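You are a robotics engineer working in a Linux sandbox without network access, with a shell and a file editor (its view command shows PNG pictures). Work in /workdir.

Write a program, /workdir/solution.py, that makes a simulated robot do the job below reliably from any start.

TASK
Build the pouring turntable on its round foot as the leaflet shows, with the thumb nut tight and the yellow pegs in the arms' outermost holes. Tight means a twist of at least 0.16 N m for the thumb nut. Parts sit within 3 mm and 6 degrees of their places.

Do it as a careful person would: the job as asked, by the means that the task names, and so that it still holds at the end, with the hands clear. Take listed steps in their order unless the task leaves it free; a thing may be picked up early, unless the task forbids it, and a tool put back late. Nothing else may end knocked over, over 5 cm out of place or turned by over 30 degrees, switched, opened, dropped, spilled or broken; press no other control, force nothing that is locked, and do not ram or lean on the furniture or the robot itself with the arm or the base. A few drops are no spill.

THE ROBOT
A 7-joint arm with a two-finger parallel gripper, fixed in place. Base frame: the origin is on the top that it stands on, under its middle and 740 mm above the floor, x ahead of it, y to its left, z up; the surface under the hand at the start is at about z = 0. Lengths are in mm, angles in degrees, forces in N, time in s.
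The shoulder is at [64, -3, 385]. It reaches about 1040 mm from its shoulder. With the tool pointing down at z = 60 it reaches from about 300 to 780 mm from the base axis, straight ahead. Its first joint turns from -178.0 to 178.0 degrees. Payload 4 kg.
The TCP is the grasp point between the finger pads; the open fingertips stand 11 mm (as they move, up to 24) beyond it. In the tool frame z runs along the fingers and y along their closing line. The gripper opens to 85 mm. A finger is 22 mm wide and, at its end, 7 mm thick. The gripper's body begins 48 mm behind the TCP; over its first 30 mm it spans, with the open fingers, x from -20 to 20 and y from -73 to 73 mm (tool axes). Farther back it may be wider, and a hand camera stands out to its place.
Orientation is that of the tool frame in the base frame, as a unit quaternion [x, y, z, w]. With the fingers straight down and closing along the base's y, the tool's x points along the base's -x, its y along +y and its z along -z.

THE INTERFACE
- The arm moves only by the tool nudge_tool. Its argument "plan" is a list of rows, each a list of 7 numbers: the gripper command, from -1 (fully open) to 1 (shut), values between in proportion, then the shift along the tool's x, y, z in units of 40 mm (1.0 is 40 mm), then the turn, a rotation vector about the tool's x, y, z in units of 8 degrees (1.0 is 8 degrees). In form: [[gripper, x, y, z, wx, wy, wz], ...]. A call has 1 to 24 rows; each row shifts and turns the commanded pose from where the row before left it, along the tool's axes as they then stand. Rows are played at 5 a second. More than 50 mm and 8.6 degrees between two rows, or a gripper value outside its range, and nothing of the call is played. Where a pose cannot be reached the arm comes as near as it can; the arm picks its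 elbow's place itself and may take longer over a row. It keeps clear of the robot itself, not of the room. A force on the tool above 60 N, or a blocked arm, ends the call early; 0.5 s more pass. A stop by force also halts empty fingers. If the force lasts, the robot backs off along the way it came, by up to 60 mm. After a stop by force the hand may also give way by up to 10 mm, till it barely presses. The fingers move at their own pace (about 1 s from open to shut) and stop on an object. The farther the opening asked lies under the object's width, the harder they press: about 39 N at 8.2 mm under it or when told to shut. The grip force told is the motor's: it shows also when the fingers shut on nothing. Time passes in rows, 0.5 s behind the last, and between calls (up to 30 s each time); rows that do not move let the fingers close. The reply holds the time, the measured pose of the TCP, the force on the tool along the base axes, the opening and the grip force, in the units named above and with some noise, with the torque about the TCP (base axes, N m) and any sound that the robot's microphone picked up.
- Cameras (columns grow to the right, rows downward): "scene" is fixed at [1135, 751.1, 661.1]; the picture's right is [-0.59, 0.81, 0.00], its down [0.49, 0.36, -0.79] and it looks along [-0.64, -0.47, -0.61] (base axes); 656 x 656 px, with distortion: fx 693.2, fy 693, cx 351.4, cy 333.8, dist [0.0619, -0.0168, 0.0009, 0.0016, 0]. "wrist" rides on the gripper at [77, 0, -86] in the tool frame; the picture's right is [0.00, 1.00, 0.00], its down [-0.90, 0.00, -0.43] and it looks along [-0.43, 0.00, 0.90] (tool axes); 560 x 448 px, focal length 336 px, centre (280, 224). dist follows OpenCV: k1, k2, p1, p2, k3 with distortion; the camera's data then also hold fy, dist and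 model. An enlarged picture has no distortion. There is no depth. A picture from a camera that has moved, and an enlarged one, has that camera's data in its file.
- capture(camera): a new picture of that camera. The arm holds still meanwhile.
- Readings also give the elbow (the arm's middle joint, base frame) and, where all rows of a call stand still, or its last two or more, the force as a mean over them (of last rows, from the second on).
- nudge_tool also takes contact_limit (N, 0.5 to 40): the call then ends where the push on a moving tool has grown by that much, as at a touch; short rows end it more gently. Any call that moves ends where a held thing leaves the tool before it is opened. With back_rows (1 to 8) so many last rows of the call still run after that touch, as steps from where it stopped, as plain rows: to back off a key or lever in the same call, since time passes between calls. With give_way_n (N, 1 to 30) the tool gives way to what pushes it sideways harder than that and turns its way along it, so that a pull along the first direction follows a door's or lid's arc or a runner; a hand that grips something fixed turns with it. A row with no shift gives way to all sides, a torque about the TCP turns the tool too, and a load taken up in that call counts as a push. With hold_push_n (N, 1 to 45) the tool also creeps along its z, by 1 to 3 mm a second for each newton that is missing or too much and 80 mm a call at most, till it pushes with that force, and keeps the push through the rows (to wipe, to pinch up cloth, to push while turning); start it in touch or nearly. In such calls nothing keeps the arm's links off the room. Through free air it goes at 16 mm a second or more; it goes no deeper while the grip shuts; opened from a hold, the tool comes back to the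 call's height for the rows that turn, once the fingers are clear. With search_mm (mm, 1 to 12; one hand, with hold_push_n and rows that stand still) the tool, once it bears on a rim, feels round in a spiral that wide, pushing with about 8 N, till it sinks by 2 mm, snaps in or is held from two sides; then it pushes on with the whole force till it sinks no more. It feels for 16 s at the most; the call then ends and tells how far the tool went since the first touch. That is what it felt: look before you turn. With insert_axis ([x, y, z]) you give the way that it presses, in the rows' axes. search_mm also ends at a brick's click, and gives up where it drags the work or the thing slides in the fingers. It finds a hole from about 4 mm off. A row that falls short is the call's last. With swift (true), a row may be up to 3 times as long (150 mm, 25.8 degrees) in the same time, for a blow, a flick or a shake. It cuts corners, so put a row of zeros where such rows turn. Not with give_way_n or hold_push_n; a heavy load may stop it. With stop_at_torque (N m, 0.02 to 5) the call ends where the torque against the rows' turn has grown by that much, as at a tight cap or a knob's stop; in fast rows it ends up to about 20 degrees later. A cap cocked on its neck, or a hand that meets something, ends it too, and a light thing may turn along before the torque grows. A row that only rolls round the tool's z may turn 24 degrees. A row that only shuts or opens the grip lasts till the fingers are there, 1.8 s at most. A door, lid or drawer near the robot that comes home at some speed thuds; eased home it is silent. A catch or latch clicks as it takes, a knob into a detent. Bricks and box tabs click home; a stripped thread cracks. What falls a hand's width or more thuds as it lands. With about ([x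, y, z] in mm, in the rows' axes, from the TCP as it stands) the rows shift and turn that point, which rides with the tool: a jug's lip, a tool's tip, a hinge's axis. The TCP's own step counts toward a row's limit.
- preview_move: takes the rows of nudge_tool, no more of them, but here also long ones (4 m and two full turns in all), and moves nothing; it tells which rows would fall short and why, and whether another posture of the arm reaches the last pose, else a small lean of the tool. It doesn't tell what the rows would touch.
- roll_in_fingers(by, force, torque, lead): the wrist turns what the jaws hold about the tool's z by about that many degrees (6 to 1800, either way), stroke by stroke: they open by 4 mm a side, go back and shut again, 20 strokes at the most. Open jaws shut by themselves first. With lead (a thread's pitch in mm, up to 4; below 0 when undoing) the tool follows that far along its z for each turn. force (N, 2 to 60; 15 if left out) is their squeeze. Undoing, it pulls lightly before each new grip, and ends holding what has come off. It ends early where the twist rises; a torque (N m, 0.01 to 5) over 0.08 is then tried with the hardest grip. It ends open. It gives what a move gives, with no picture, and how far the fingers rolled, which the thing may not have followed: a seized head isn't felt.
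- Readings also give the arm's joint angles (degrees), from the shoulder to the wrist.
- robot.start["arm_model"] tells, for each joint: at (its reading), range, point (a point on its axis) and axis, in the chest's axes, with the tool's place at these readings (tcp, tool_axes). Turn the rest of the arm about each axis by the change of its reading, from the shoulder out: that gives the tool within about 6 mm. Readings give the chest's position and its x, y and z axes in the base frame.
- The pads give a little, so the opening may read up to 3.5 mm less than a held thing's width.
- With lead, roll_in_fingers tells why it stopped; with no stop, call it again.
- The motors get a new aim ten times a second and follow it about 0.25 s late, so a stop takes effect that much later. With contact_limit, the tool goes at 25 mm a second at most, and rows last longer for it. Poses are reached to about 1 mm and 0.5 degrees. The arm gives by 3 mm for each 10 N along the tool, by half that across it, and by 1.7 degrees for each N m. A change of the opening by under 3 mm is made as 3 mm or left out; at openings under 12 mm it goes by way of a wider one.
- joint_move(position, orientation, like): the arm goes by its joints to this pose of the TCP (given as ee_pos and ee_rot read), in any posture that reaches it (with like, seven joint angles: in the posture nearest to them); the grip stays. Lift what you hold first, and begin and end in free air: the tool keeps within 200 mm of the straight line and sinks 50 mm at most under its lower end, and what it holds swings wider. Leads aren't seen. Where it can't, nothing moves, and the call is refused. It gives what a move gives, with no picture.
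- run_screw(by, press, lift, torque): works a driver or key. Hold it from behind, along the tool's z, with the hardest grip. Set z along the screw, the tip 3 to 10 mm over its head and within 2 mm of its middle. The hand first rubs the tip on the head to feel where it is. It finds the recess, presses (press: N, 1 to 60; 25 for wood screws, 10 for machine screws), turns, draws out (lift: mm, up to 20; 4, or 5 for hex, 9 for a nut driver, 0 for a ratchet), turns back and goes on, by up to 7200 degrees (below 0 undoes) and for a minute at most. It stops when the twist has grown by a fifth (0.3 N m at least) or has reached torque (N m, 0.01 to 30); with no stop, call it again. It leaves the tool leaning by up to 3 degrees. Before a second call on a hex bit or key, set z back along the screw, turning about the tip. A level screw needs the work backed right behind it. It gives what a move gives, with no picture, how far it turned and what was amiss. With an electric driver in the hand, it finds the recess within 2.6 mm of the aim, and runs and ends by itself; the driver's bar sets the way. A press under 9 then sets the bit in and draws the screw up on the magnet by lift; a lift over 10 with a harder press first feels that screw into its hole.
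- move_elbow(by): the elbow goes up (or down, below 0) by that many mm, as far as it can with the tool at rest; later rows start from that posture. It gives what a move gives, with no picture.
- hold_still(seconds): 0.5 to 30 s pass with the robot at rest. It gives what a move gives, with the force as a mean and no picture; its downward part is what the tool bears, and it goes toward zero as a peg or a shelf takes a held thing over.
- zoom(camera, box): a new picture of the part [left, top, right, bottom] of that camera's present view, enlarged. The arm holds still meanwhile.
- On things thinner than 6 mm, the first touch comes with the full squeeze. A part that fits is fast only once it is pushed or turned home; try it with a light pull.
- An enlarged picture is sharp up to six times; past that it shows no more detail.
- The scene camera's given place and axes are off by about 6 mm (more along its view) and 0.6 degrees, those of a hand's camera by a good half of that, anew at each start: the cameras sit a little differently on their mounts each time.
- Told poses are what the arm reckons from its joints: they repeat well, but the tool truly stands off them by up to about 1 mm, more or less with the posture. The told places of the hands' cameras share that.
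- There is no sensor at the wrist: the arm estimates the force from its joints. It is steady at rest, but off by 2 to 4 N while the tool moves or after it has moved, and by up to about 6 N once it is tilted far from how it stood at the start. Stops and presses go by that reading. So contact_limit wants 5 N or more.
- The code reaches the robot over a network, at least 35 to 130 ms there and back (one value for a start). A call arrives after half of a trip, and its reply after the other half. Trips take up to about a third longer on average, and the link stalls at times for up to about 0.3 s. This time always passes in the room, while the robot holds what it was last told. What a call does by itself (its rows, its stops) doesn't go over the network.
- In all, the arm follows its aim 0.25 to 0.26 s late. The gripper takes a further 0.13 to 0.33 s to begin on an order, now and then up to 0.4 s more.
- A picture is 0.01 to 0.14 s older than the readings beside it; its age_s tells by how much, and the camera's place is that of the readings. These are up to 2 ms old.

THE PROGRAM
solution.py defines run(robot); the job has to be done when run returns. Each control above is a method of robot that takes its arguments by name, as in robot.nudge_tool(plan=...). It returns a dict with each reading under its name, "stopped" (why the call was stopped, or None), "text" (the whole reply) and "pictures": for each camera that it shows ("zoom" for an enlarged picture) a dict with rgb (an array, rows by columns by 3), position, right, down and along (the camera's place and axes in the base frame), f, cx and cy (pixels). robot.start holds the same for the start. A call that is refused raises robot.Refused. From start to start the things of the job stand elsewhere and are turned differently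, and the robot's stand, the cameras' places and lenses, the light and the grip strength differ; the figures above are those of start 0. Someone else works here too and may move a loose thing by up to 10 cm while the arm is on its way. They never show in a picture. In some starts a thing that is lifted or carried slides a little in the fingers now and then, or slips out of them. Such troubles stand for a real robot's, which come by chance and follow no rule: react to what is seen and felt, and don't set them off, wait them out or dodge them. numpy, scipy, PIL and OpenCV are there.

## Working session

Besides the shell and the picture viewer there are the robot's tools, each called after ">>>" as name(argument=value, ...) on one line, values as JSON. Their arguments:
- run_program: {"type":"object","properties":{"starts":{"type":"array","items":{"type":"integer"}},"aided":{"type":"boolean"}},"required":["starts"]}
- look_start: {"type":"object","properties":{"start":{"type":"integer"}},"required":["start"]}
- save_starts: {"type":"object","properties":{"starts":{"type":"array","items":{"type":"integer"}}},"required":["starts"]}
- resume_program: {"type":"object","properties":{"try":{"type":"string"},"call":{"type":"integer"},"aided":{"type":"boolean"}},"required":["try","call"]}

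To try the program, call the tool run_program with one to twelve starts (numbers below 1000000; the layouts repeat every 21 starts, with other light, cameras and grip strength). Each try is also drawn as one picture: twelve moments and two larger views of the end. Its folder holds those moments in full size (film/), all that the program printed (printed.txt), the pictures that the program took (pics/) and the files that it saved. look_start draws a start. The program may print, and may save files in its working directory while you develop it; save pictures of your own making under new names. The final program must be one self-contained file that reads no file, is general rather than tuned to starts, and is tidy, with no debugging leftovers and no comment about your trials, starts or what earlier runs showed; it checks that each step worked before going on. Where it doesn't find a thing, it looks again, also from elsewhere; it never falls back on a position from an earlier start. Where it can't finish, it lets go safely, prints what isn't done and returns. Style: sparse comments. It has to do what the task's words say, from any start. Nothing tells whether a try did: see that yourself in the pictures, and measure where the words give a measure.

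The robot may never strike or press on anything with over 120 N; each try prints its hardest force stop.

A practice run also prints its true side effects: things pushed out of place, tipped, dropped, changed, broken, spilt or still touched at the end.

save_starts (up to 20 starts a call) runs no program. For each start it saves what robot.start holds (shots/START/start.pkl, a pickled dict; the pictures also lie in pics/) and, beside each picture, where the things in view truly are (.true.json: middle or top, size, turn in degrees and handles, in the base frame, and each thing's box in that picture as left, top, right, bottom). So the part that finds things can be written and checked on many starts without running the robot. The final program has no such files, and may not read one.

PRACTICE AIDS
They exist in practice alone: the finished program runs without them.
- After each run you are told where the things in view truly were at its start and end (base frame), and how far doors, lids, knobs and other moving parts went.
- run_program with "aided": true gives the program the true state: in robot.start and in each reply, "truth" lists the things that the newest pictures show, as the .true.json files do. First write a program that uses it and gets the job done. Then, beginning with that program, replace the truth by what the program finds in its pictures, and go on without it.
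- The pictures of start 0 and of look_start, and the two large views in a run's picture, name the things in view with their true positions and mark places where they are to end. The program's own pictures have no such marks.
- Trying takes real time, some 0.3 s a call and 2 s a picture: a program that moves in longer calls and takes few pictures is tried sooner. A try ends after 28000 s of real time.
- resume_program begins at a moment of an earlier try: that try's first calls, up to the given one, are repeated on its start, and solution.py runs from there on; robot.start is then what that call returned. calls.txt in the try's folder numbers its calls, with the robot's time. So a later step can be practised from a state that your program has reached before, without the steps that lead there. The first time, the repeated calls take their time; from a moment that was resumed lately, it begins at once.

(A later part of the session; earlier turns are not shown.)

>>> run_program(starts=[0,15,1,2,3,5,6,7])

```text
start 0: the program ran to its end; ended at 577 s after 278 calls; force stops 0; side effects: none; picture: runs/013_start0/film.png
truly, at the start (base frame, mm): turntable foot middle [437.0, 211.0, 52.0], turned 170.0 degrees; brass spacer middle [273.0, 385.0, 15.0], turned 171.0 degrees; thrust bearing middle [262.0, 316.0, 15.0], turned 171.0 degrees; turntable hub middle [248.0, 227.0, 27.0], turned -169.0 degrees; drip guard middle [121.0, 251.0, 16.0], turned -179.0 degrees; short turntable arm middle [774.0, 273.0, 15.0], turned -74.0 degrees; long turntable arm middle [851.0, 295.0, 15.0], turned -74.0 degrees; steel washer middle [188.0, 403.0, 19.0], turned 171.0 degrees; canvas peg middle [658.0, 334.0, 34.0], turned -164.0 degrees; canvas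 peg middle [674.0, 277.0, 34.0], turned -164.0 degrees; canvas peg middle [690.0, 219.0, 34.0], turned -164.0 degrees; canvas peg middle [707.0, 161.0, 34.0], turned -164.0 degrees; thumb nut middle [103.0, 401.0, 16.0], turned 171.0 degrees; parts board middle [174.0, 299.0, 9.0], turned 171.0 degrees
truly, at the end (base frame, mm): turntable foot middle [437.0, 211.0, 52.0], turned 170.0 degrees; drip guard middle [437.0, 211.0, 68.0], turned 164.0 degrees; short turntable arm middle [437.0, 211.0, 81.0], turned -106.0 degrees; long turntable arm middle [437.0, 211.0, 81.0], turned -17.0 degrees; steel washer middle [437.0, 211.0, 89.0], turned -121.0 degrees; canvas peg middle [329.0, 243.0, 98.0], turned -152.0 degrees; canvas peg middle [544.0, 179.0, 98.0], turned -169.0 degrees; canvas peg middle [412.0, 128.0, 98.0], turned -152.0 degrees; canvas peg middle [461.0, 294.0, 98.0], turned -142.0 degrees; thumb nut middle [437.0, 211.0, 99.0], turned 142.0 degrees; turntable leaflet middle [389.0, -65.0, 133.0], turned -175.0 degrees; parts board middle [764.0, 270.0, 12.0], turned -164.0 degrees
The turntable is built.

start 15: the program ran to its end; ended at 617 s after 310 calls; force stops 0; side effects: none; picture: runs/013_start15/film.png
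truly, at the start (base frame, mm): turntable foot middle [466.0, 225.0, 52.0], turned 173.0 degrees; brass spacer middle [257.0, 396.0, 15.0], turned 172.0 degrees; thrust bearing middle [247.0, 327.0, 15.0], turned 172.0 degrees; turntable hub middle [235.0, 238.0, 27.0], turned -168.0 degrees; drip guard middle [107.0, 260.0, 16.0], turned -178.0 degrees; short turntable arm middle [783.0, 282.0, 15.0], turned -80.0 degrees; long turntable arm middle [862.0, 296.0, 15.0], turned -80.0 degrees; steel washer middle [171.0, 413.0, 19.0], turned 172.0 degrees; canvas peg middle [674.0, 354.0, 34.0], turned -170.0 degrees; canvas peg middle [684.0, 295.0, 34.0], turned -170.0 degrees; canvas peg middle [695.0, 236.0, 34.0], turned -170.0 degrees; canvas peg middle [706.0, 177.0, 34.0], turned -170.0 degrees; thumb nut middle [87.0, 409.0, 16.0], turned 172.0 degrees; turntable leaflet middle [493.0, -71.0, 133.0], turned -165.0 degrees; parts board middle [773.0, 280.0, 12.0], turned -170.0 degrees
truly, at the end (base frame, mm): turntable foot middle [466.0, 225.0, 52.0], turned 173.0 degrees; drip guard middle [466.0, 225.0, 68.0], turned 164.0 degrees; short turntable arm middle [466.0, 225.0, 81.0], turned -106.0 degrees; long turntable arm middle [466.0, 225.0, 81.0], turned 164.0 degrees; steel washer middle [466.0, 225.0, 89.0], turned -121.0 degrees; canvas peg middle [573.0, 194.0, 98.0], turned 179.0 degrees; canvas peg middle [359.0, 256.0, 98.0], turned -151.0 degrees; canvas peg middle [442.0, 142.0, 98.0], turned -168.0 degrees; canvas peg middle [490.0, 308.0, 98.0], turned -150.0 degrees; thumb nut middle [466.0, 225.0, 99.0], turned 148.0 degrees; parts board middle [773.0, 280.0, 12.0], turned -170.0 degrees; turntable leaflet middle [493.0, -71.0,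 133.0], turned -165.0 degrees
thrust bearing: the thrust bearing has moved
hub: the hand did not get there (stopped in row 7: the held thing left the tool; the commanded pose is now the measured one)
The turntable is built.

start 1: the program ran to its end; ended at 1564 s after 728 calls; force stops 0; side effects: none; picture: runs/013_start1/film.png
truly, at the start (base frame, mm): turntable foot middle [451.0, 271.0, 52.0], turned -155.0 degrees; brass spacer middle [198.0, 422.0, 15.0], turned -178.0 degrees; thrust bearing middle [200.0, 352.0, 15.0], turned -178.0 degrees; turntable hub middle [204.0, 262.0, 27.0], turned -158.0 degrees; drip guard middle [74.0, 262.0, 16.0], turned -168.0 degrees; short turntable arm middle [741.0, 255.0, 15.0], turned -89.0 degrees; long turntable arm middle [821.0, 257.0, 15.0], turned -89.0 degrees; steel washer middle [110.0, 423.0, 19.0], turned -178.0 degrees; canvas peg middle [644.0, 342.0, 34.0], turned -179.0 degrees; canvas peg middle [645.0, 282.0, 34.0], turned -179.0 degrees; canvas peg middle [647.0, 222.0, 34.0], turned -179.0 degrees; canvas peg middle [648.0, 162.0, 34.0], turned -179.0 degrees; thumb nut middle [28.0, 405.0, 16.0], turned -178.0 degrees; parts board middle [117.0, 319.0, 9.0], turned -178.0 degrees
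truly, at the end (base frame, mm): turntable foot middle [451.0, 271.0, 52.0], turned -155.0 degrees; drip guard middle [452.0, 271.0, 68.0], turned 170.0 degrees; short turntable arm middle [452.0, 271.0, 81.0], turned -99.0 degrees; long turntable arm middle [452.0, 271.0, 81.0], turned 171.0 degrees; steel washer middle [451.0, 271.0, 89.0], turned -114.0 degrees; canvas peg middle [435.0, 177.0, 11.0], turned -19.0 degrees; canvas peg middle [438.0, 185.0, 98.0], turned -177.0 degrees; canvas peg middle [465.0, 357.0, 98.0], turned -24.0 degrees; canvas peg middle [283.0, 67.0, 9.0], turned -134.0 degrees; thumb nut middle [451.0, 271.0, 99.0], turned 149.0 degrees; turntable leaflet middle [414.0, -43.0, 133.0], turned -179.0 degrees; parts board middle [731.0, 255.0, 12.0], turned -179.0 degrees; parts board middle [117.0, 319.0, 9.0], turned -178.0 degrees
peg: the hand did not get there (stopped in row 4: the held thing left the tool; the commanded pose is now the measured one)
peg: the peg was not found
peg: the peg was not found
peg: the peg was not found
peg: the peg was not found
peg: the peg was not found
peg: the peg was not found
peg: the peg was not found
peg: the peg was not found
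peg: the peg was not found
peg: the peg was not found
peg: the peg was not found
peg: the peg was not found
peg: the peg was not found
peg: the peg was not found
Not done, still to be fitted: peg, peg

start 2: the program ran to its end; ended at 1074 s after 546 calls; force stops 0; side effects: none; picture: runs/013_start2/film.png
truly, at the start (base frame, mm): turntable foot middle [410.0, 261.0, 52.0], turned 151.0 degrees; brass spacer middle [229.0, 405.0, 15.0], turned 173.0 degrees; thrust bearing middle [221.0, 336.0, 15.0], turned 173.0 degrees; turntable hub middle [210.0, 246.0, 27.0], turned -167.0 degrees; drip guard middle [81.0, 267.0, 16.0], turned -177.0 degrees; short turntable arm middle [749.0, 250.0, 15.0], turned -83.0 degrees; long turntable arm middle [828.0, 260.0, 15.0], turned -83.0 degrees; steel washer middle [143.0, 421.0, 19.0], turned 173.0 degrees; canvas peg middle [643.0, 328.0, 34.0], turned -173.0 degrees; canvas peg middle [651.0, 269.0, 34.0], turned -173.0 degrees; canvas peg middle [658.0, 209.0, 34.0], turned -173.0 degrees; canvas peg middle [665.0, 150.0, 34.0], turned -173.0 degrees; thumb nut middle [59.0, 416.0, 16.0], turned 173.0 degrees; turntable leaflet middle [466.0, -66.0, 133.0], turned 174.0 degrees; parts board middle [739.0, 249.0, 12.0], turned -173.0 degrees
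truly, at the end (base frame, mm): turntable foot middle [410.0, 261.0, 52.0], turned 151.0 degrees; turntable hub middle [409.0, 261.0, 69.0], turned -178.0 degrees; drip guard middle [409.0, 261.0, 68.0], turned -178.0 degrees; short turntable arm middle [409.0, 261.0, 81.0], turned -87.0 degrees; long turntable arm middle [409.0, 261.0, 81.0], turned -177.0 degrees; steel washer middle [143.0, 421.0, 19.0], turned 173.0 degrees; canvas peg middle [643.0, 328.0, 34.0], turned -173.0 degrees; canvas peg middle [651.0, 269.0, 34.0], turned -173.0 degrees; canvas peg middle [658.0, 209.0, 34.0], turned -173.0 degrees; canvas peg middle [665.0, 150.0, 34.0], turned -173.0 degrees; thumb nut middle [59.0, 416.0, 16.0], turned 173.0 degrees; parts board middle [133.0, 316.0, 9.0], turned 173.0 degrees; turntable leaflet middle [466.0, -66.0, 133.0], turned 174.0 degrees
long arm: the fingers missed the long arm
long arm: the long arm was not found
long arm: the long arm was not found
long arm: the long arm was not found
long arm: the long arm was not found
long arm: the long arm was not found
long arm: the long arm was not found
long arm: the long arm was not found
long arm: the long arm was not found
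long arm: the long arm was not found
long arm: the long arm was not found
long arm: the long arm was not found
long arm: the long arm was not found
Not done, still to be fitted: long arm, steel washer, thumb nut, peg, peg, peg, peg

start 3: the program ran to its end; ended at 1242 s after 617 calls; force stops 0; side effects: none; picture: runs/013_start3/film.png
truly, at the start (base frame, mm): turntable foot middle [479.0, 218.0, 52.0], turned -157.0 degrees; brass spacer middle [260.0, 389.0, 15.0], turned 171.0 degrees; thrust bearing middle [250.0, 320.0, 15.0], turned 171.0 degrees; turntable hub middle [236.0, 231.0, 27.0], turned -169.0 degrees; drip guard middle [108.0, 256.0, 16.0], turned -179.0 degrees; short turntable arm middle [776.0, 323.0, 15.0], turned -85.0 degrees; long turntable arm middle [856.0, 329.0, 15.0], turned -85.0 degrees; steel washer middle [175.0, 408.0, 19.0], turned 171.0 degrees; canvas peg middle [674.0, 404.0, 34.0], turned -175.0 degrees; canvas peg middle [679.0, 344.0, 34.0], turned -175.0 degrees; canvas peg middle [684.0, 285.0, 34.0], turned -175.0 degrees; canvas peg middle [689.0, 225.0, 34.0], turned -175.0 degrees; thumb nut middle [91.0, 405.0, 16.0], turned 171.0 degrees; parts board middle [161.0, 303.0, 9.0], turned 171.0 degrees
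truly, at the end (base frame, mm): turntable foot middle [479.0, 218.0, 52.0], turned -157.0 degrees; turntable hub middle [479.0, 217.0, 69.0], turned -115.0 degrees; drip guard middle [479.0, 218.0, 68.0], turned 155.0 degrees; short turntable arm middle [479.0, 217.0, 81.0], turned -116.0 degrees; long turntable arm middle [479.0, 217.0, 81.0], turned 153.0 degrees; steel washer middle [175.0, 408.0, 19.0], turned 171.0 degrees; canvas peg middle [674.0, 404.0, 34.0], turned -175.0 degrees; canvas peg middle [679.0, 344.0, 34.0], turned -175.0 degrees; canvas peg middle [684.0, 285.0, 34.0], turned -175.0 degrees; canvas peg middle [689.0, 225.0, 34.0], turned -175.0 degrees; thumb nut middle [91.0, 405.0, 16.0], turned 171.0 degrees; parts board middle [161.0, 303.0, 9.0], turned 171.0 degrees; turntable leaflet middle [445.0, -60.0, 133.0], turned 177.0 degrees; parts board middle [766.0, 322.0, 12.0], turned -175.0 degrees
long arm: the fingers missed the long arm
long arm: the long arm was not found
long arm: the long arm was not found
long arm: the long arm was not found
long arm: the long arm was not found
long arm: the long arm was not found
long arm: the long arm was not found
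long arm: the long arm was not found
long arm: the long arm was not found
long arm: the long arm was not found
long arm: the long arm was not found
long arm: the long arm was not found
long arm: the long arm was not found
Not done, still to be fitted: long arm, steel washer, thumb nut, peg, peg, peg, peg

start 5: the program ran to its end; ended at 1184 s after 636 calls; force stops 0; side effects: none; picture: runs/013_start5/film.png
truly, at the start (base frame, mm): turntable foot middle [424.0, 251.0, 52.0], turned -175.0 degrees; brass spacer middle [222.0, 406.0, 15.0], turned 173.0 degrees; thrust bearing middle [214.0, 336.0, 15.0], turned 173.0 degrees; turntable hub middle [203.0, 247.0, 27.0], turned -167.0 degrees; drip guard middle [75.0, 267.0, 16.0], turned -177.0 degrees; short turntable arm middle [743.0, 288.0, 15.0], turned -87.0 degrees; long turntable arm middle [823.0, 292.0, 15.0], turned -87.0 degrees; steel washer middle [136.0, 421.0, 19.0], turned 173.0 degrees; canvas peg middle [644.0, 373.0, 34.0], turned -177.0 degrees; canvas peg middle [647.0, 313.0, 34.0], turned -177.0 degrees; canvas peg middle [650.0, 253.0, 34.0], turned -177.0 degrees; canvas peg middle [654.0, 193.0, 34.0], turned -177.0 degrees; thumb nut middle [52.0, 416.0, 16.0], turned 173.0 degrees; parts board middle [126.0, 316.0, 9.0], turned 173.0 degrees
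truly, at the end (base frame, mm): turntable foot middle [424.0, 251.0, 52.0], turned -175.0 degrees; turntable hub middle [424.0, 251.0, 69.0], turned 169.0 degrees; drip guard middle [423.0, 251.0, 68.0], turned 169.0 degrees; short turntable arm middle [424.0, 251.0, 81.0], turned -101.0 degrees; long turntable arm middle [424.0, 251.0, 81.0], turned 169.0 degrees; steel washer middle [407.0, 227.0, 88.0], turned -121.0 degrees; canvas peg middle [644.0, 373.0, 34.0], turned -177.0 degrees; canvas peg middle [647.0, 313.0, 34.0], turned -177.0 degrees; canvas peg middle [650.0, 253.0, 34.0], turned -177.0 degrees; canvas peg middle [654.0, 193.0, 34.0], turned -177.0 degrees; thumb nut middle [52.0, 416.0, 16.0], turned 173.0 degrees; parts board middle [126.0, 316.0, 9.0], turned 173.0 degrees
steel washer: the hand did not get there (stopped in row 15: the held thing left the tool; the commanded pose is now the measured one)
steel washer: the steel washer was not found
steel washer: the steel washer was not found
steel washer: the steel washer was not found
steel washer: the steel washer was not found
steel washer: the steel washer was not found
steel washer: the steel washer was not found
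steel washer: the steel washer was not found
steel washer: the steel washer was not found
steel washer: the steel washer was not found
steel washer: the steel washer was not found
steel washer: the steel washer was not found
steel washer: the steel washer was not found
steel washer: the steel washer was not found
Not done, still to be fitted: steel washer, thumb nut, peg, peg, peg, peg

start 6: the program ran to its end; ended at 2050 s after 961 calls; force stops 0; side effects: none; picture: runs/013_start6/film.png
truly, at the start (base frame, mm): turntable foot middle [468.0, 261.0, 52.0], turned -170.0 degrees; brass spacer middle [286.0, 398.0, 15.0], turned 172.0 degrees; thrust bearing middle [276.0, 329.0, 15.0], turned 172.0 degrees; turntable hub middle [263.0, 240.0, 27.0], turned -168.0 degrees; drip guard middle [135.0, 263.0, 16.0], turned -178.0 degrees; short turntable arm middle [783.0, 284.0, 15.0], turned -88.0 degrees; long turntable arm middle [863.0, 287.0, 15.0], turned -88.0 degrees; steel washer middle [200.0, 415.0, 19.0], turned 172.0 degrees; canvas peg middle [684.0, 370.0, 34.0], turned -178.0 degrees; canvas peg middle [687.0, 310.0, 34.0], turned -178.0 degrees; canvas peg middle [689.0, 250.0, 34.0], turned -178.0 degrees; canvas peg middle [692.0, 190.0, 34.0], turned -178.0 degrees; thumb nut middle [116.0, 412.0, 16.0], turned 172.0 degrees; parts board middle [187.0, 311.0, 9.0], turned 172.0 degrees
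truly, at the end (base frame, mm): turntable foot middle [468.0, 261.0, 52.0], turned -170.0 degrees; drip guard middle [468.0, 262.0, 68.0], turned -162.0 degrees; short turntable arm middle [468.0, 262.0, 81.0], turned -72.0 degrees; long turntable arm middle [468.0, 261.0, 81.0], turned -163.0 degrees; steel washer middle [468.0, 262.0, 89.0], turned -96.0 degrees; canvas peg middle [494.0, 179.0, 97.0], turned 179.0 degrees; canvas peg middle [434.0, 178.0, 9.0], turned 80.0 degrees; canvas peg middle [442.0, 344.0, 99.0], turned 79.0 degrees; canvas peg middle [361.0, 228.0, 97.0], turned -116.0 degrees; thumb nut middle [468.0, 261.0, 99.0], turned 160.0 degrees; turntable leaflet middle [411.0, -50.0, 133.0], turned -180.0 degrees; parts board middle [187.0, 311.0, 9.0], turned 172.0 degrees; parts board middle [773.0, 283.0, 12.0], turned -178.0 degrees
 pose now lies on the row's line, as far along as the tool got)
peg: the hand did not get there (stopped in row 3: the force on the tool changed by as much as was asked; the commanded pose now lies on the row's line, as far along as the tool got)
peg: the hand did not get there (stopped in row 3: the force on the tool changed by as much as was asked; the commanded pose now lies on the row's line, as far along as the tool got)
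peg: the hand did not get there (stopped in row 3: the force on the tool changed by as much as was asked; the commanded pose now lies on the row's line, as far along as the tool got)
peg: the hand did not get there (stopped in row 3: the force on the tool changed by as much as was asked; the commanded pose now lies on the row's line, as far along as the tool got)
peg: the hand did not get there (stopped in row 3: the force on the tool changed by as much as was asked; the commanded pose now lies on the row's line, as far along as the tool got)
peg: the peg has moved
peg: the hand did not get there (stopped in row 3: the force on the tool changed by as much as was asked; the commanded pose now lies on the row's line, as far along as the tool got)
peg: the hand did not get there (stopped in row 3: the force on the tool changed by as much as was asked; the commanded pose now lies on the row's line, as far along as the tool got)
peg: the hand did not get there (stopped in row 3: the force on the tool changed by as much as was asked; the commanded pose now lies on the row's line, as far along as the tool got)
peg: the hand did not get there (stopped in row 3: the force on the tool changed by as much as was asked; the commanded pose now lies on the row's line, as far along as the tool got)
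peg: the hand did not get there (stopped in row 3: the force on the tool changed by as much as was asked; the commanded pose now lies on the row's line, as far along as the tool got)
peg: the hand did not get there (stopped in row 3: the force on the tool changed by as much as was asked; the commanded pose now lies on the row's line, as far along as the tool got)
peg: the hand did not get there (stopped in row 3: the force on the tool changed by as much as was asked; the commanded pose now lies on the row's line, as far along as the tool got)
peg: the hand did not get there (stopped in row 3: the force on the tool changed by as much as was asked; the commanded pose now lies on the row's line, as far along as the tool got)
Not done, still to be fitted: peg

start 7: the program ran to its end; ended at 591 s after 279 calls; force stops 0; side effects: none; picture: runs/013_start7/film.png
truly, at the start (base frame, mm): turntable foot middle [420.0, 227.0, 52.0], turned -167.0 degrees; brass spacer middle [244.0, 424.0, 15.0], turned 177.0 degrees; thrust bearing middle [240.0, 354.0, 15.0], turned 177.0 degrees; turntable hub middle [235.0, 264.0, 27.0], turned -163.0 degrees; drip guard middle [105.0, 276.0, 16.0], turned -173.0 degrees; short turntable arm middle [765.0, 260.0, 15.0], turned -97.0 degrees; long turntable arm middle [844.0, 250.0, 15.0], turned -97.0 degrees; steel washer middle [157.0, 433.0, 19.0], turned 177.0 degrees; canvas peg middle [681.0, 361.0, 34.0], turned 173.0 degrees; canvas peg middle [674.0, 301.0, 34.0], turned 173.0 degrees; canvas peg middle [667.0, 242.0, 34.0], turned 173.0 degrees; canvas peg middle [659.0, 182.0, 34.0], turned 173.0 degrees; thumb nut middle [74.0, 423.0, 16.0], turned 177.0 degrees; turntable leaflet middle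 [443.0, -47.0, 133.0], turned -175.0 degrees; parts board middle [755.0, 261.0, 12.0], turned 173.0 degrees
truly, at the end (base frame, mm): turntable foot middle [419.0, 227.0, 52.0], turned -167.0 degrees; drip guard middle [420.0, 227.0, 68.0], turned 166.0 degrees; short turntable arm middle [420.0, 227.0, 81.0], turned -104.0 degrees; long turntable arm middle [420.0, 227.0, 81.0], turned 166.0 degrees; steel washer middle [420.0, 227.0, 89.0], turned -149.0 degrees; canvas peg middle [529.0, 200.0, 98.0], turned 166.0 degrees; canvas peg middle [312.0, 254.0, 98.0], turned -168.0 degrees; canvas peg middle [440.0, 311.0, 98.0], turned -172.0 degrees; canvas peg middle [399.0, 143.0, 98.0], turned -179.0 degrees; thumb nut middle [419.0, 227.0, 99.0], turned -44.0 degrees; turntable leaflet middle [443.0, -47.0, 133.0], turned -175.0 degrees; parts board middle [755.0, 261.0, 12.0], turned 173.0 degrees
steel washer: the hand did not get there (stopped in row 9: the held thing left the tool; the commanded pose is now the measured one)
The turntable is built.
```

```bash
cd /workdir; for s in 2 3; do echo "=== $s"; grep -E '^\*|PRINT' runs/013_start$s/log.txt | grep -E 'arm' | head -14 | cut -c1-170; done; for s in 1 6; do echo "=== $s";  grep -E '^\*|PRINT' runs/013_start$s/log.txt | grep -E 'peg' | head -24| cut -c1-150; done; for s in 0 15 1 2 3 5 6 7; do grep -h -B3 '!!.*left the tool' runs/013_start$s/log.txt | grep '>>' | cut -c1-62; echo; done
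```

```text
=== 2
* picked short arm 32.1 [ 0.13 -0.17 -0.41] lean 1.5 bend 70.9 part [748.4 250.2  21. ]
* held short arm expected [32.25  0.   13.28] moved [ 0.5   0.18 -0.15] [ 0.02 -1.13  0.05] 0.82
* down short arm 0 left [-0.04  0.13  0.36] short 0 False
* placed short arm [-0.12  0.11 -0.67] 0.57 [0.63 0.26 0.94 0.1  0.2  0.88  nan 1.  ]
* picked long arm 32.4 [-0.21  0.04 -0.37] lean 2.5 bend 69.6 part [753.3 250.1  21. ]
* held long arm expected [32.03  0.   13.54] moved [0.21 0.36 0.01] [-0.24 -1.09 -0.14] 0.93
* down long arm 0 left [ 0.42  0.57 11.57] short 0 True
* down long arm 1 left [-0.08 -0.03  0.67] short 0 True
* placed long arm [0.08 0.04 7.65] 0.67 [0.47 0.53 1.    nan  nan  nan  nan]
* picked long arm 0.0 [ 1.72 -0.74  2.19] lean 0.0 bend 31.6 part [409.7 260.7  94.6]
PRINT long arm: the fingers missed the long arm
PRINT long arm: the long arm was not found
PRINT long arm: the long arm was not found
PRINT long arm: the long arm was not found
=== 3
* picked short arm 32.5 [ 0.13 -0.12  0.1 ] lean 6.5 bend 65.5 part [753.8 319.4  20.9]
* held short arm expected [32.21  0.   17.1 ] moved [0.26 0.34 0.13] [-0.24 -0.48 -0.28] 0.85
* down short arm 0 left [-0.38 -0.28  0.14] short 0 True
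* placed short arm [-0.3   0.04  0.07] 0.63 [0.31 0.74 0.83 0.29 0.33 0.93  nan 1.  ]
* picked long arm 32.8 [ 0.38  0.88 -0.3 ] lean 7.0 bend 65.0 part [757.7 313.7  20.9]
* held long arm expected [31.39  0.   16.46] moved [ 0.26  0.46 -0.13] [-0.4  -0.15 -0.21] 0.99
* down long arm 0 left [-0.17 -0.03  0.37] short 0 True
* placed long arm [ 0.01 -0.03  7.56] 0.63 [0.49 0.39 1.    nan  nan  nan  nan]
* picked long arm 0.0 [1.36 0.99 2.58] lean 0.0 bend 36.2 part [478.5 216.9  94.6]
PRINT long arm: the fingers missed the long arm
PRINT long arm: the long arm was not found
PRINT long arm: the long arm was not found
PRINT long arm: the long arm was not found
PRINT long arm: the long arm was not found
=== 1
* picked peg 18.0 [ 0.05 -0.26  0.58] lean 0.0 bend 51.1 part [647.4 222.9  56. ]
* held peg expected [ 0.05  0.   -4.12] moved [-3.28 -0.14  2.74] [-0. -0. -0.] 0.72
* down peg 0 left [ 0.64 -0.54  1.88] short 0 True
* down peg 1 left [ 1.04 -0.74  2.18] short 0 True
* placed peg [-0.85 -1.28  5.66] 0.08 [0.   0.19 0.03 0.09]
* picked peg 18.0 [-0.23 -0.32  0.08] lean 0.0 bend 47.9 part [648.5 162.9  56. ]
* held peg expected [ 0.31  0.   -4.62] moved [-2.91 -0.18  2.87] [-0.18  2.51  0.  ] 0.79
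* down peg 0 left [ 0.67 -0.02  2.26] short 0 True
* down peg 1 left [ 0.77 -0.42  1.96] short 0 True
* placed peg [-0.6  -1.3   5.11] 0.07 [0.   0.19 0.   0.09]
* picked peg 17.6 [-0.15 -0.13 -0.32] lean 0.0 bend 61.3 part [643.9 342.8  56. ]
* held peg expected [ 0.19  0.   -5.02] moved [-2.65 -0.14  2.48] [ 0.  0. -0.] 0.75
* down peg 0 left [0.56 0.09 2.24] short 0 True
* down peg 1 left [1.06 0.09 2.64] short 0 True
* placed peg [-0.67 -1.06  8.62] 0.08 [0.   0.19 0.   0.12]
* picked peg 17.6 [-0.04  0.01  0.28] lean 0.0 bend 55.5 part [645.7 283.1  56. ]
* held peg expected [ 0.04  0.   -4.42] moved [-2.44 -0.27  1.68] [-0.34  2.17  0.  ] 0.84
* down peg 0 left [ 0.25 -0.76  2.72] short 0 True
* down peg 1 left [ 0.55 -0.26 -1.78] short 0 False
* placed peg [ 4.25 -0.03  0.64] 0.99 [0.97 1.   0.97 1.  ]
* picked fallen peg 18.0 [0.49 0.03 2.67] lean 12.0 bend 19.0 part [474.8 179.2  11.7]
PRINT peg: the hand did not get there (stopped in row 4: the held thing left the tool; the commanded pose is now the measured one)
* picked fallen peg 17.6 [-0.28 -0.47 -1.5 ] lean 0.0 bend 18.6 part [488.6 100.    9. ]
* set down peg [ 0.47  0.37 -0.18] [173.1 431.1  18. ]
=== 6
* picked peg 18.0 [-0.34  0.13  0.48] lean 0.0 bend 57.2 part [691.1 189.8  56. ]
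* held peg expected [ 0.29  0.   -4.22] moved [-2.56  0.01  2.69] [ 0. -0. -0.] 0.71
* down peg 0 left [ 0.99 -0.58  2.03] short 0 True
* down peg 1 left [ 0.69 -0.08  2.33] short 0 True
* placed peg [-0.44 -0.81  6.33] 0.09 [0.   0.25 0.   0.09]
* picked peg 18.0 [-0.36  0.07  0.68] lean 0.0 bend 61.1 part [688.6 249.5  56. ]
* held peg expected [ 0.33  0.   -4.02] moved [ 0.49 -0.08  3.93] [-0.03 -4.79  0.  ] 0.72
* down peg 0 left [ 0.32 -0.18  0.16] short 0 False
* placed peg [-0.42 -0.96  6.78] 0.1 [0.   0.19 0.12 0.09]
* picked peg 18.0 [ 0.02  0.45 -0.22] lean 0.0 bend 67.0 part [686.2 309.4  56. ]
* held peg expected [-0.22  0.   -4.92] moved [-0.4  -0.16  4.36] [-0.32 -3.1   0.  ] 0.73
* down peg 0 left [0.37 0.37 0.42] short 0 True
* placed peg [ 1.21 -2.91  4.46] 0.13 [0.   0.19 0.15 0.19]
* picked peg 17.5 [ 0.36  0.26 -0.23] lean 1.0 bend 73.1 part [683.6 369.2  56. ]
* held peg expected [ 0.06  0.   -4.93] moved [-0.01 -0.11  4.52] [-0.22 -4.05 -0.  ] 0.73
* down peg 0 left [ 0.71  0.48 -0.19] short 0 False
* placed peg [ 0.38  1.24 -3.77] 0.12 [0.31 0.   0.17 0.  ]
PRINT peg: the hand did not get there (stopped in row 3: the force on the tool changed by as much as was asked; the commanded pose now lies on the row
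PRINT peg: the hand did not get there (stopped in row 3: the force on the tool changed by as much as was asked; the commanded pose now lies on the row
* picked fallen peg 17.5 [0.66 0.08 4.48] lean 12.5 bend 9.4 part [380.3  95.7  13.5]
* set down peg [ 0.27 -0.34  4.4 ] [263.2 410.1  22.4]
* picked fallen peg 17.5 [ 0.21 -0.02 -2.51] lean 50.0 bend 53.0 part [286.3 398.4  17.7]
* set down peg [ 0.43 -0.34  0.33] [285.9 397.3  53.4]
* picked peg 17.5 [-0.1  -0.09  0.38] lean 0.0 bend 23.7 part [285.5 397.5  53. ]

  >> t 107.4 [238.0, 238.5, 50.6] yaw 12 F [0.2, 0.5, 0.8] w 1
  >> t 108.6 [238.0, 238.6, 81.1] yaw 12 F [0.2, -0.5, -0.8] w
  >> t 110.6 [338.1, 217.6, 175.0] yaw 40 F [-0.1, 1.7, 0.5] w

  >> t 580.7 [476.0, 175.1, 31.0] yaw -24 F [-0.1, 0.9, 2.3] w
  >> t 582.0 [476.5, 174.3, 31.3] yaw -24 F [1.0, -3.5, 1.1] w
  >> t 583.5 [475.7, 175.1, 60.7] yaw -24 F [1.0, -0.8, 1.1] w



  >> t 240.6 [137.3, 422.1, 40.8] yaw -6 F [0.3, -0.5, 2.6] w 
  >> t 242.0 [137.0, 421.4, 70.3] yaw -6 F [0.0, 0.1, -0.7] w 
  >> t 245.4 [412.0, 226.6, 141.1] yaw 65 F [0.1, -0.5, 0.2] w


  >> t 228.1 [156.5, 434.3, 40.7] yaw -3 F [2.8, -0.5, 3.2] w 
  >> t 229.5 [156.6, 433.1, 68.4] yaw -3 F [2.5, -0.7, -2.1] w
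  >> t 231.7 [313.2, 289.0, 174.9] yaw 38 F [1.9, 0.0, -0.9] w
```

```bash
cd /workdir; ls; ls dev runs | head -100; wc -l dev/*.py
```

```text
__pycache__
dev
dev_bak1
pics
runs
shots
solution.py
start0
dev:
a_vision.py
b_hand.py
base0.py
c_job.py
cal0.npy
chk.py
ex1.py
ex2.py
meas.py
meas2.py
meas3.py
meas4.py
mk.sh
mont.py
old_c_job.txt
t1.py
t2.py
t3.py
t4.py
t5.py
t6.py
x1.py
x_base.py
z_debug.py

runs:
001_start0
003_start0
004_start0
005_start0
006_start0
006_start4
007_start0
007_start4
008_start0
009_start0
010_start0
011_start0
012_start0
012_start15
012_start4
012_start9
013_start0
013_start1
013_start15
013_start2
013_start3
013_start5
013_start6
013_start7
  443 dev/a_vision.py
  167 dev/b_hand.py
   55 dev/base0.py
  632 dev/c_job.py
   21 dev/chk.py
   32 dev/ex1.py
   23 dev/ex2.py
   54 dev/meas.py
   32 dev/meas2.py
   41 dev/meas3.py
   25 dev/meas4.py
   11 dev/mont.py
   17 dev/t1.py
   14 dev/t2.py
   30 dev/t3.py
   32 dev/t4.py
   26 dev/t5.py
   28 dev/t6.py
   20 dev/x1.py
   14 dev/x_base.py
   44 dev/z_debug.py
 1761 total
```

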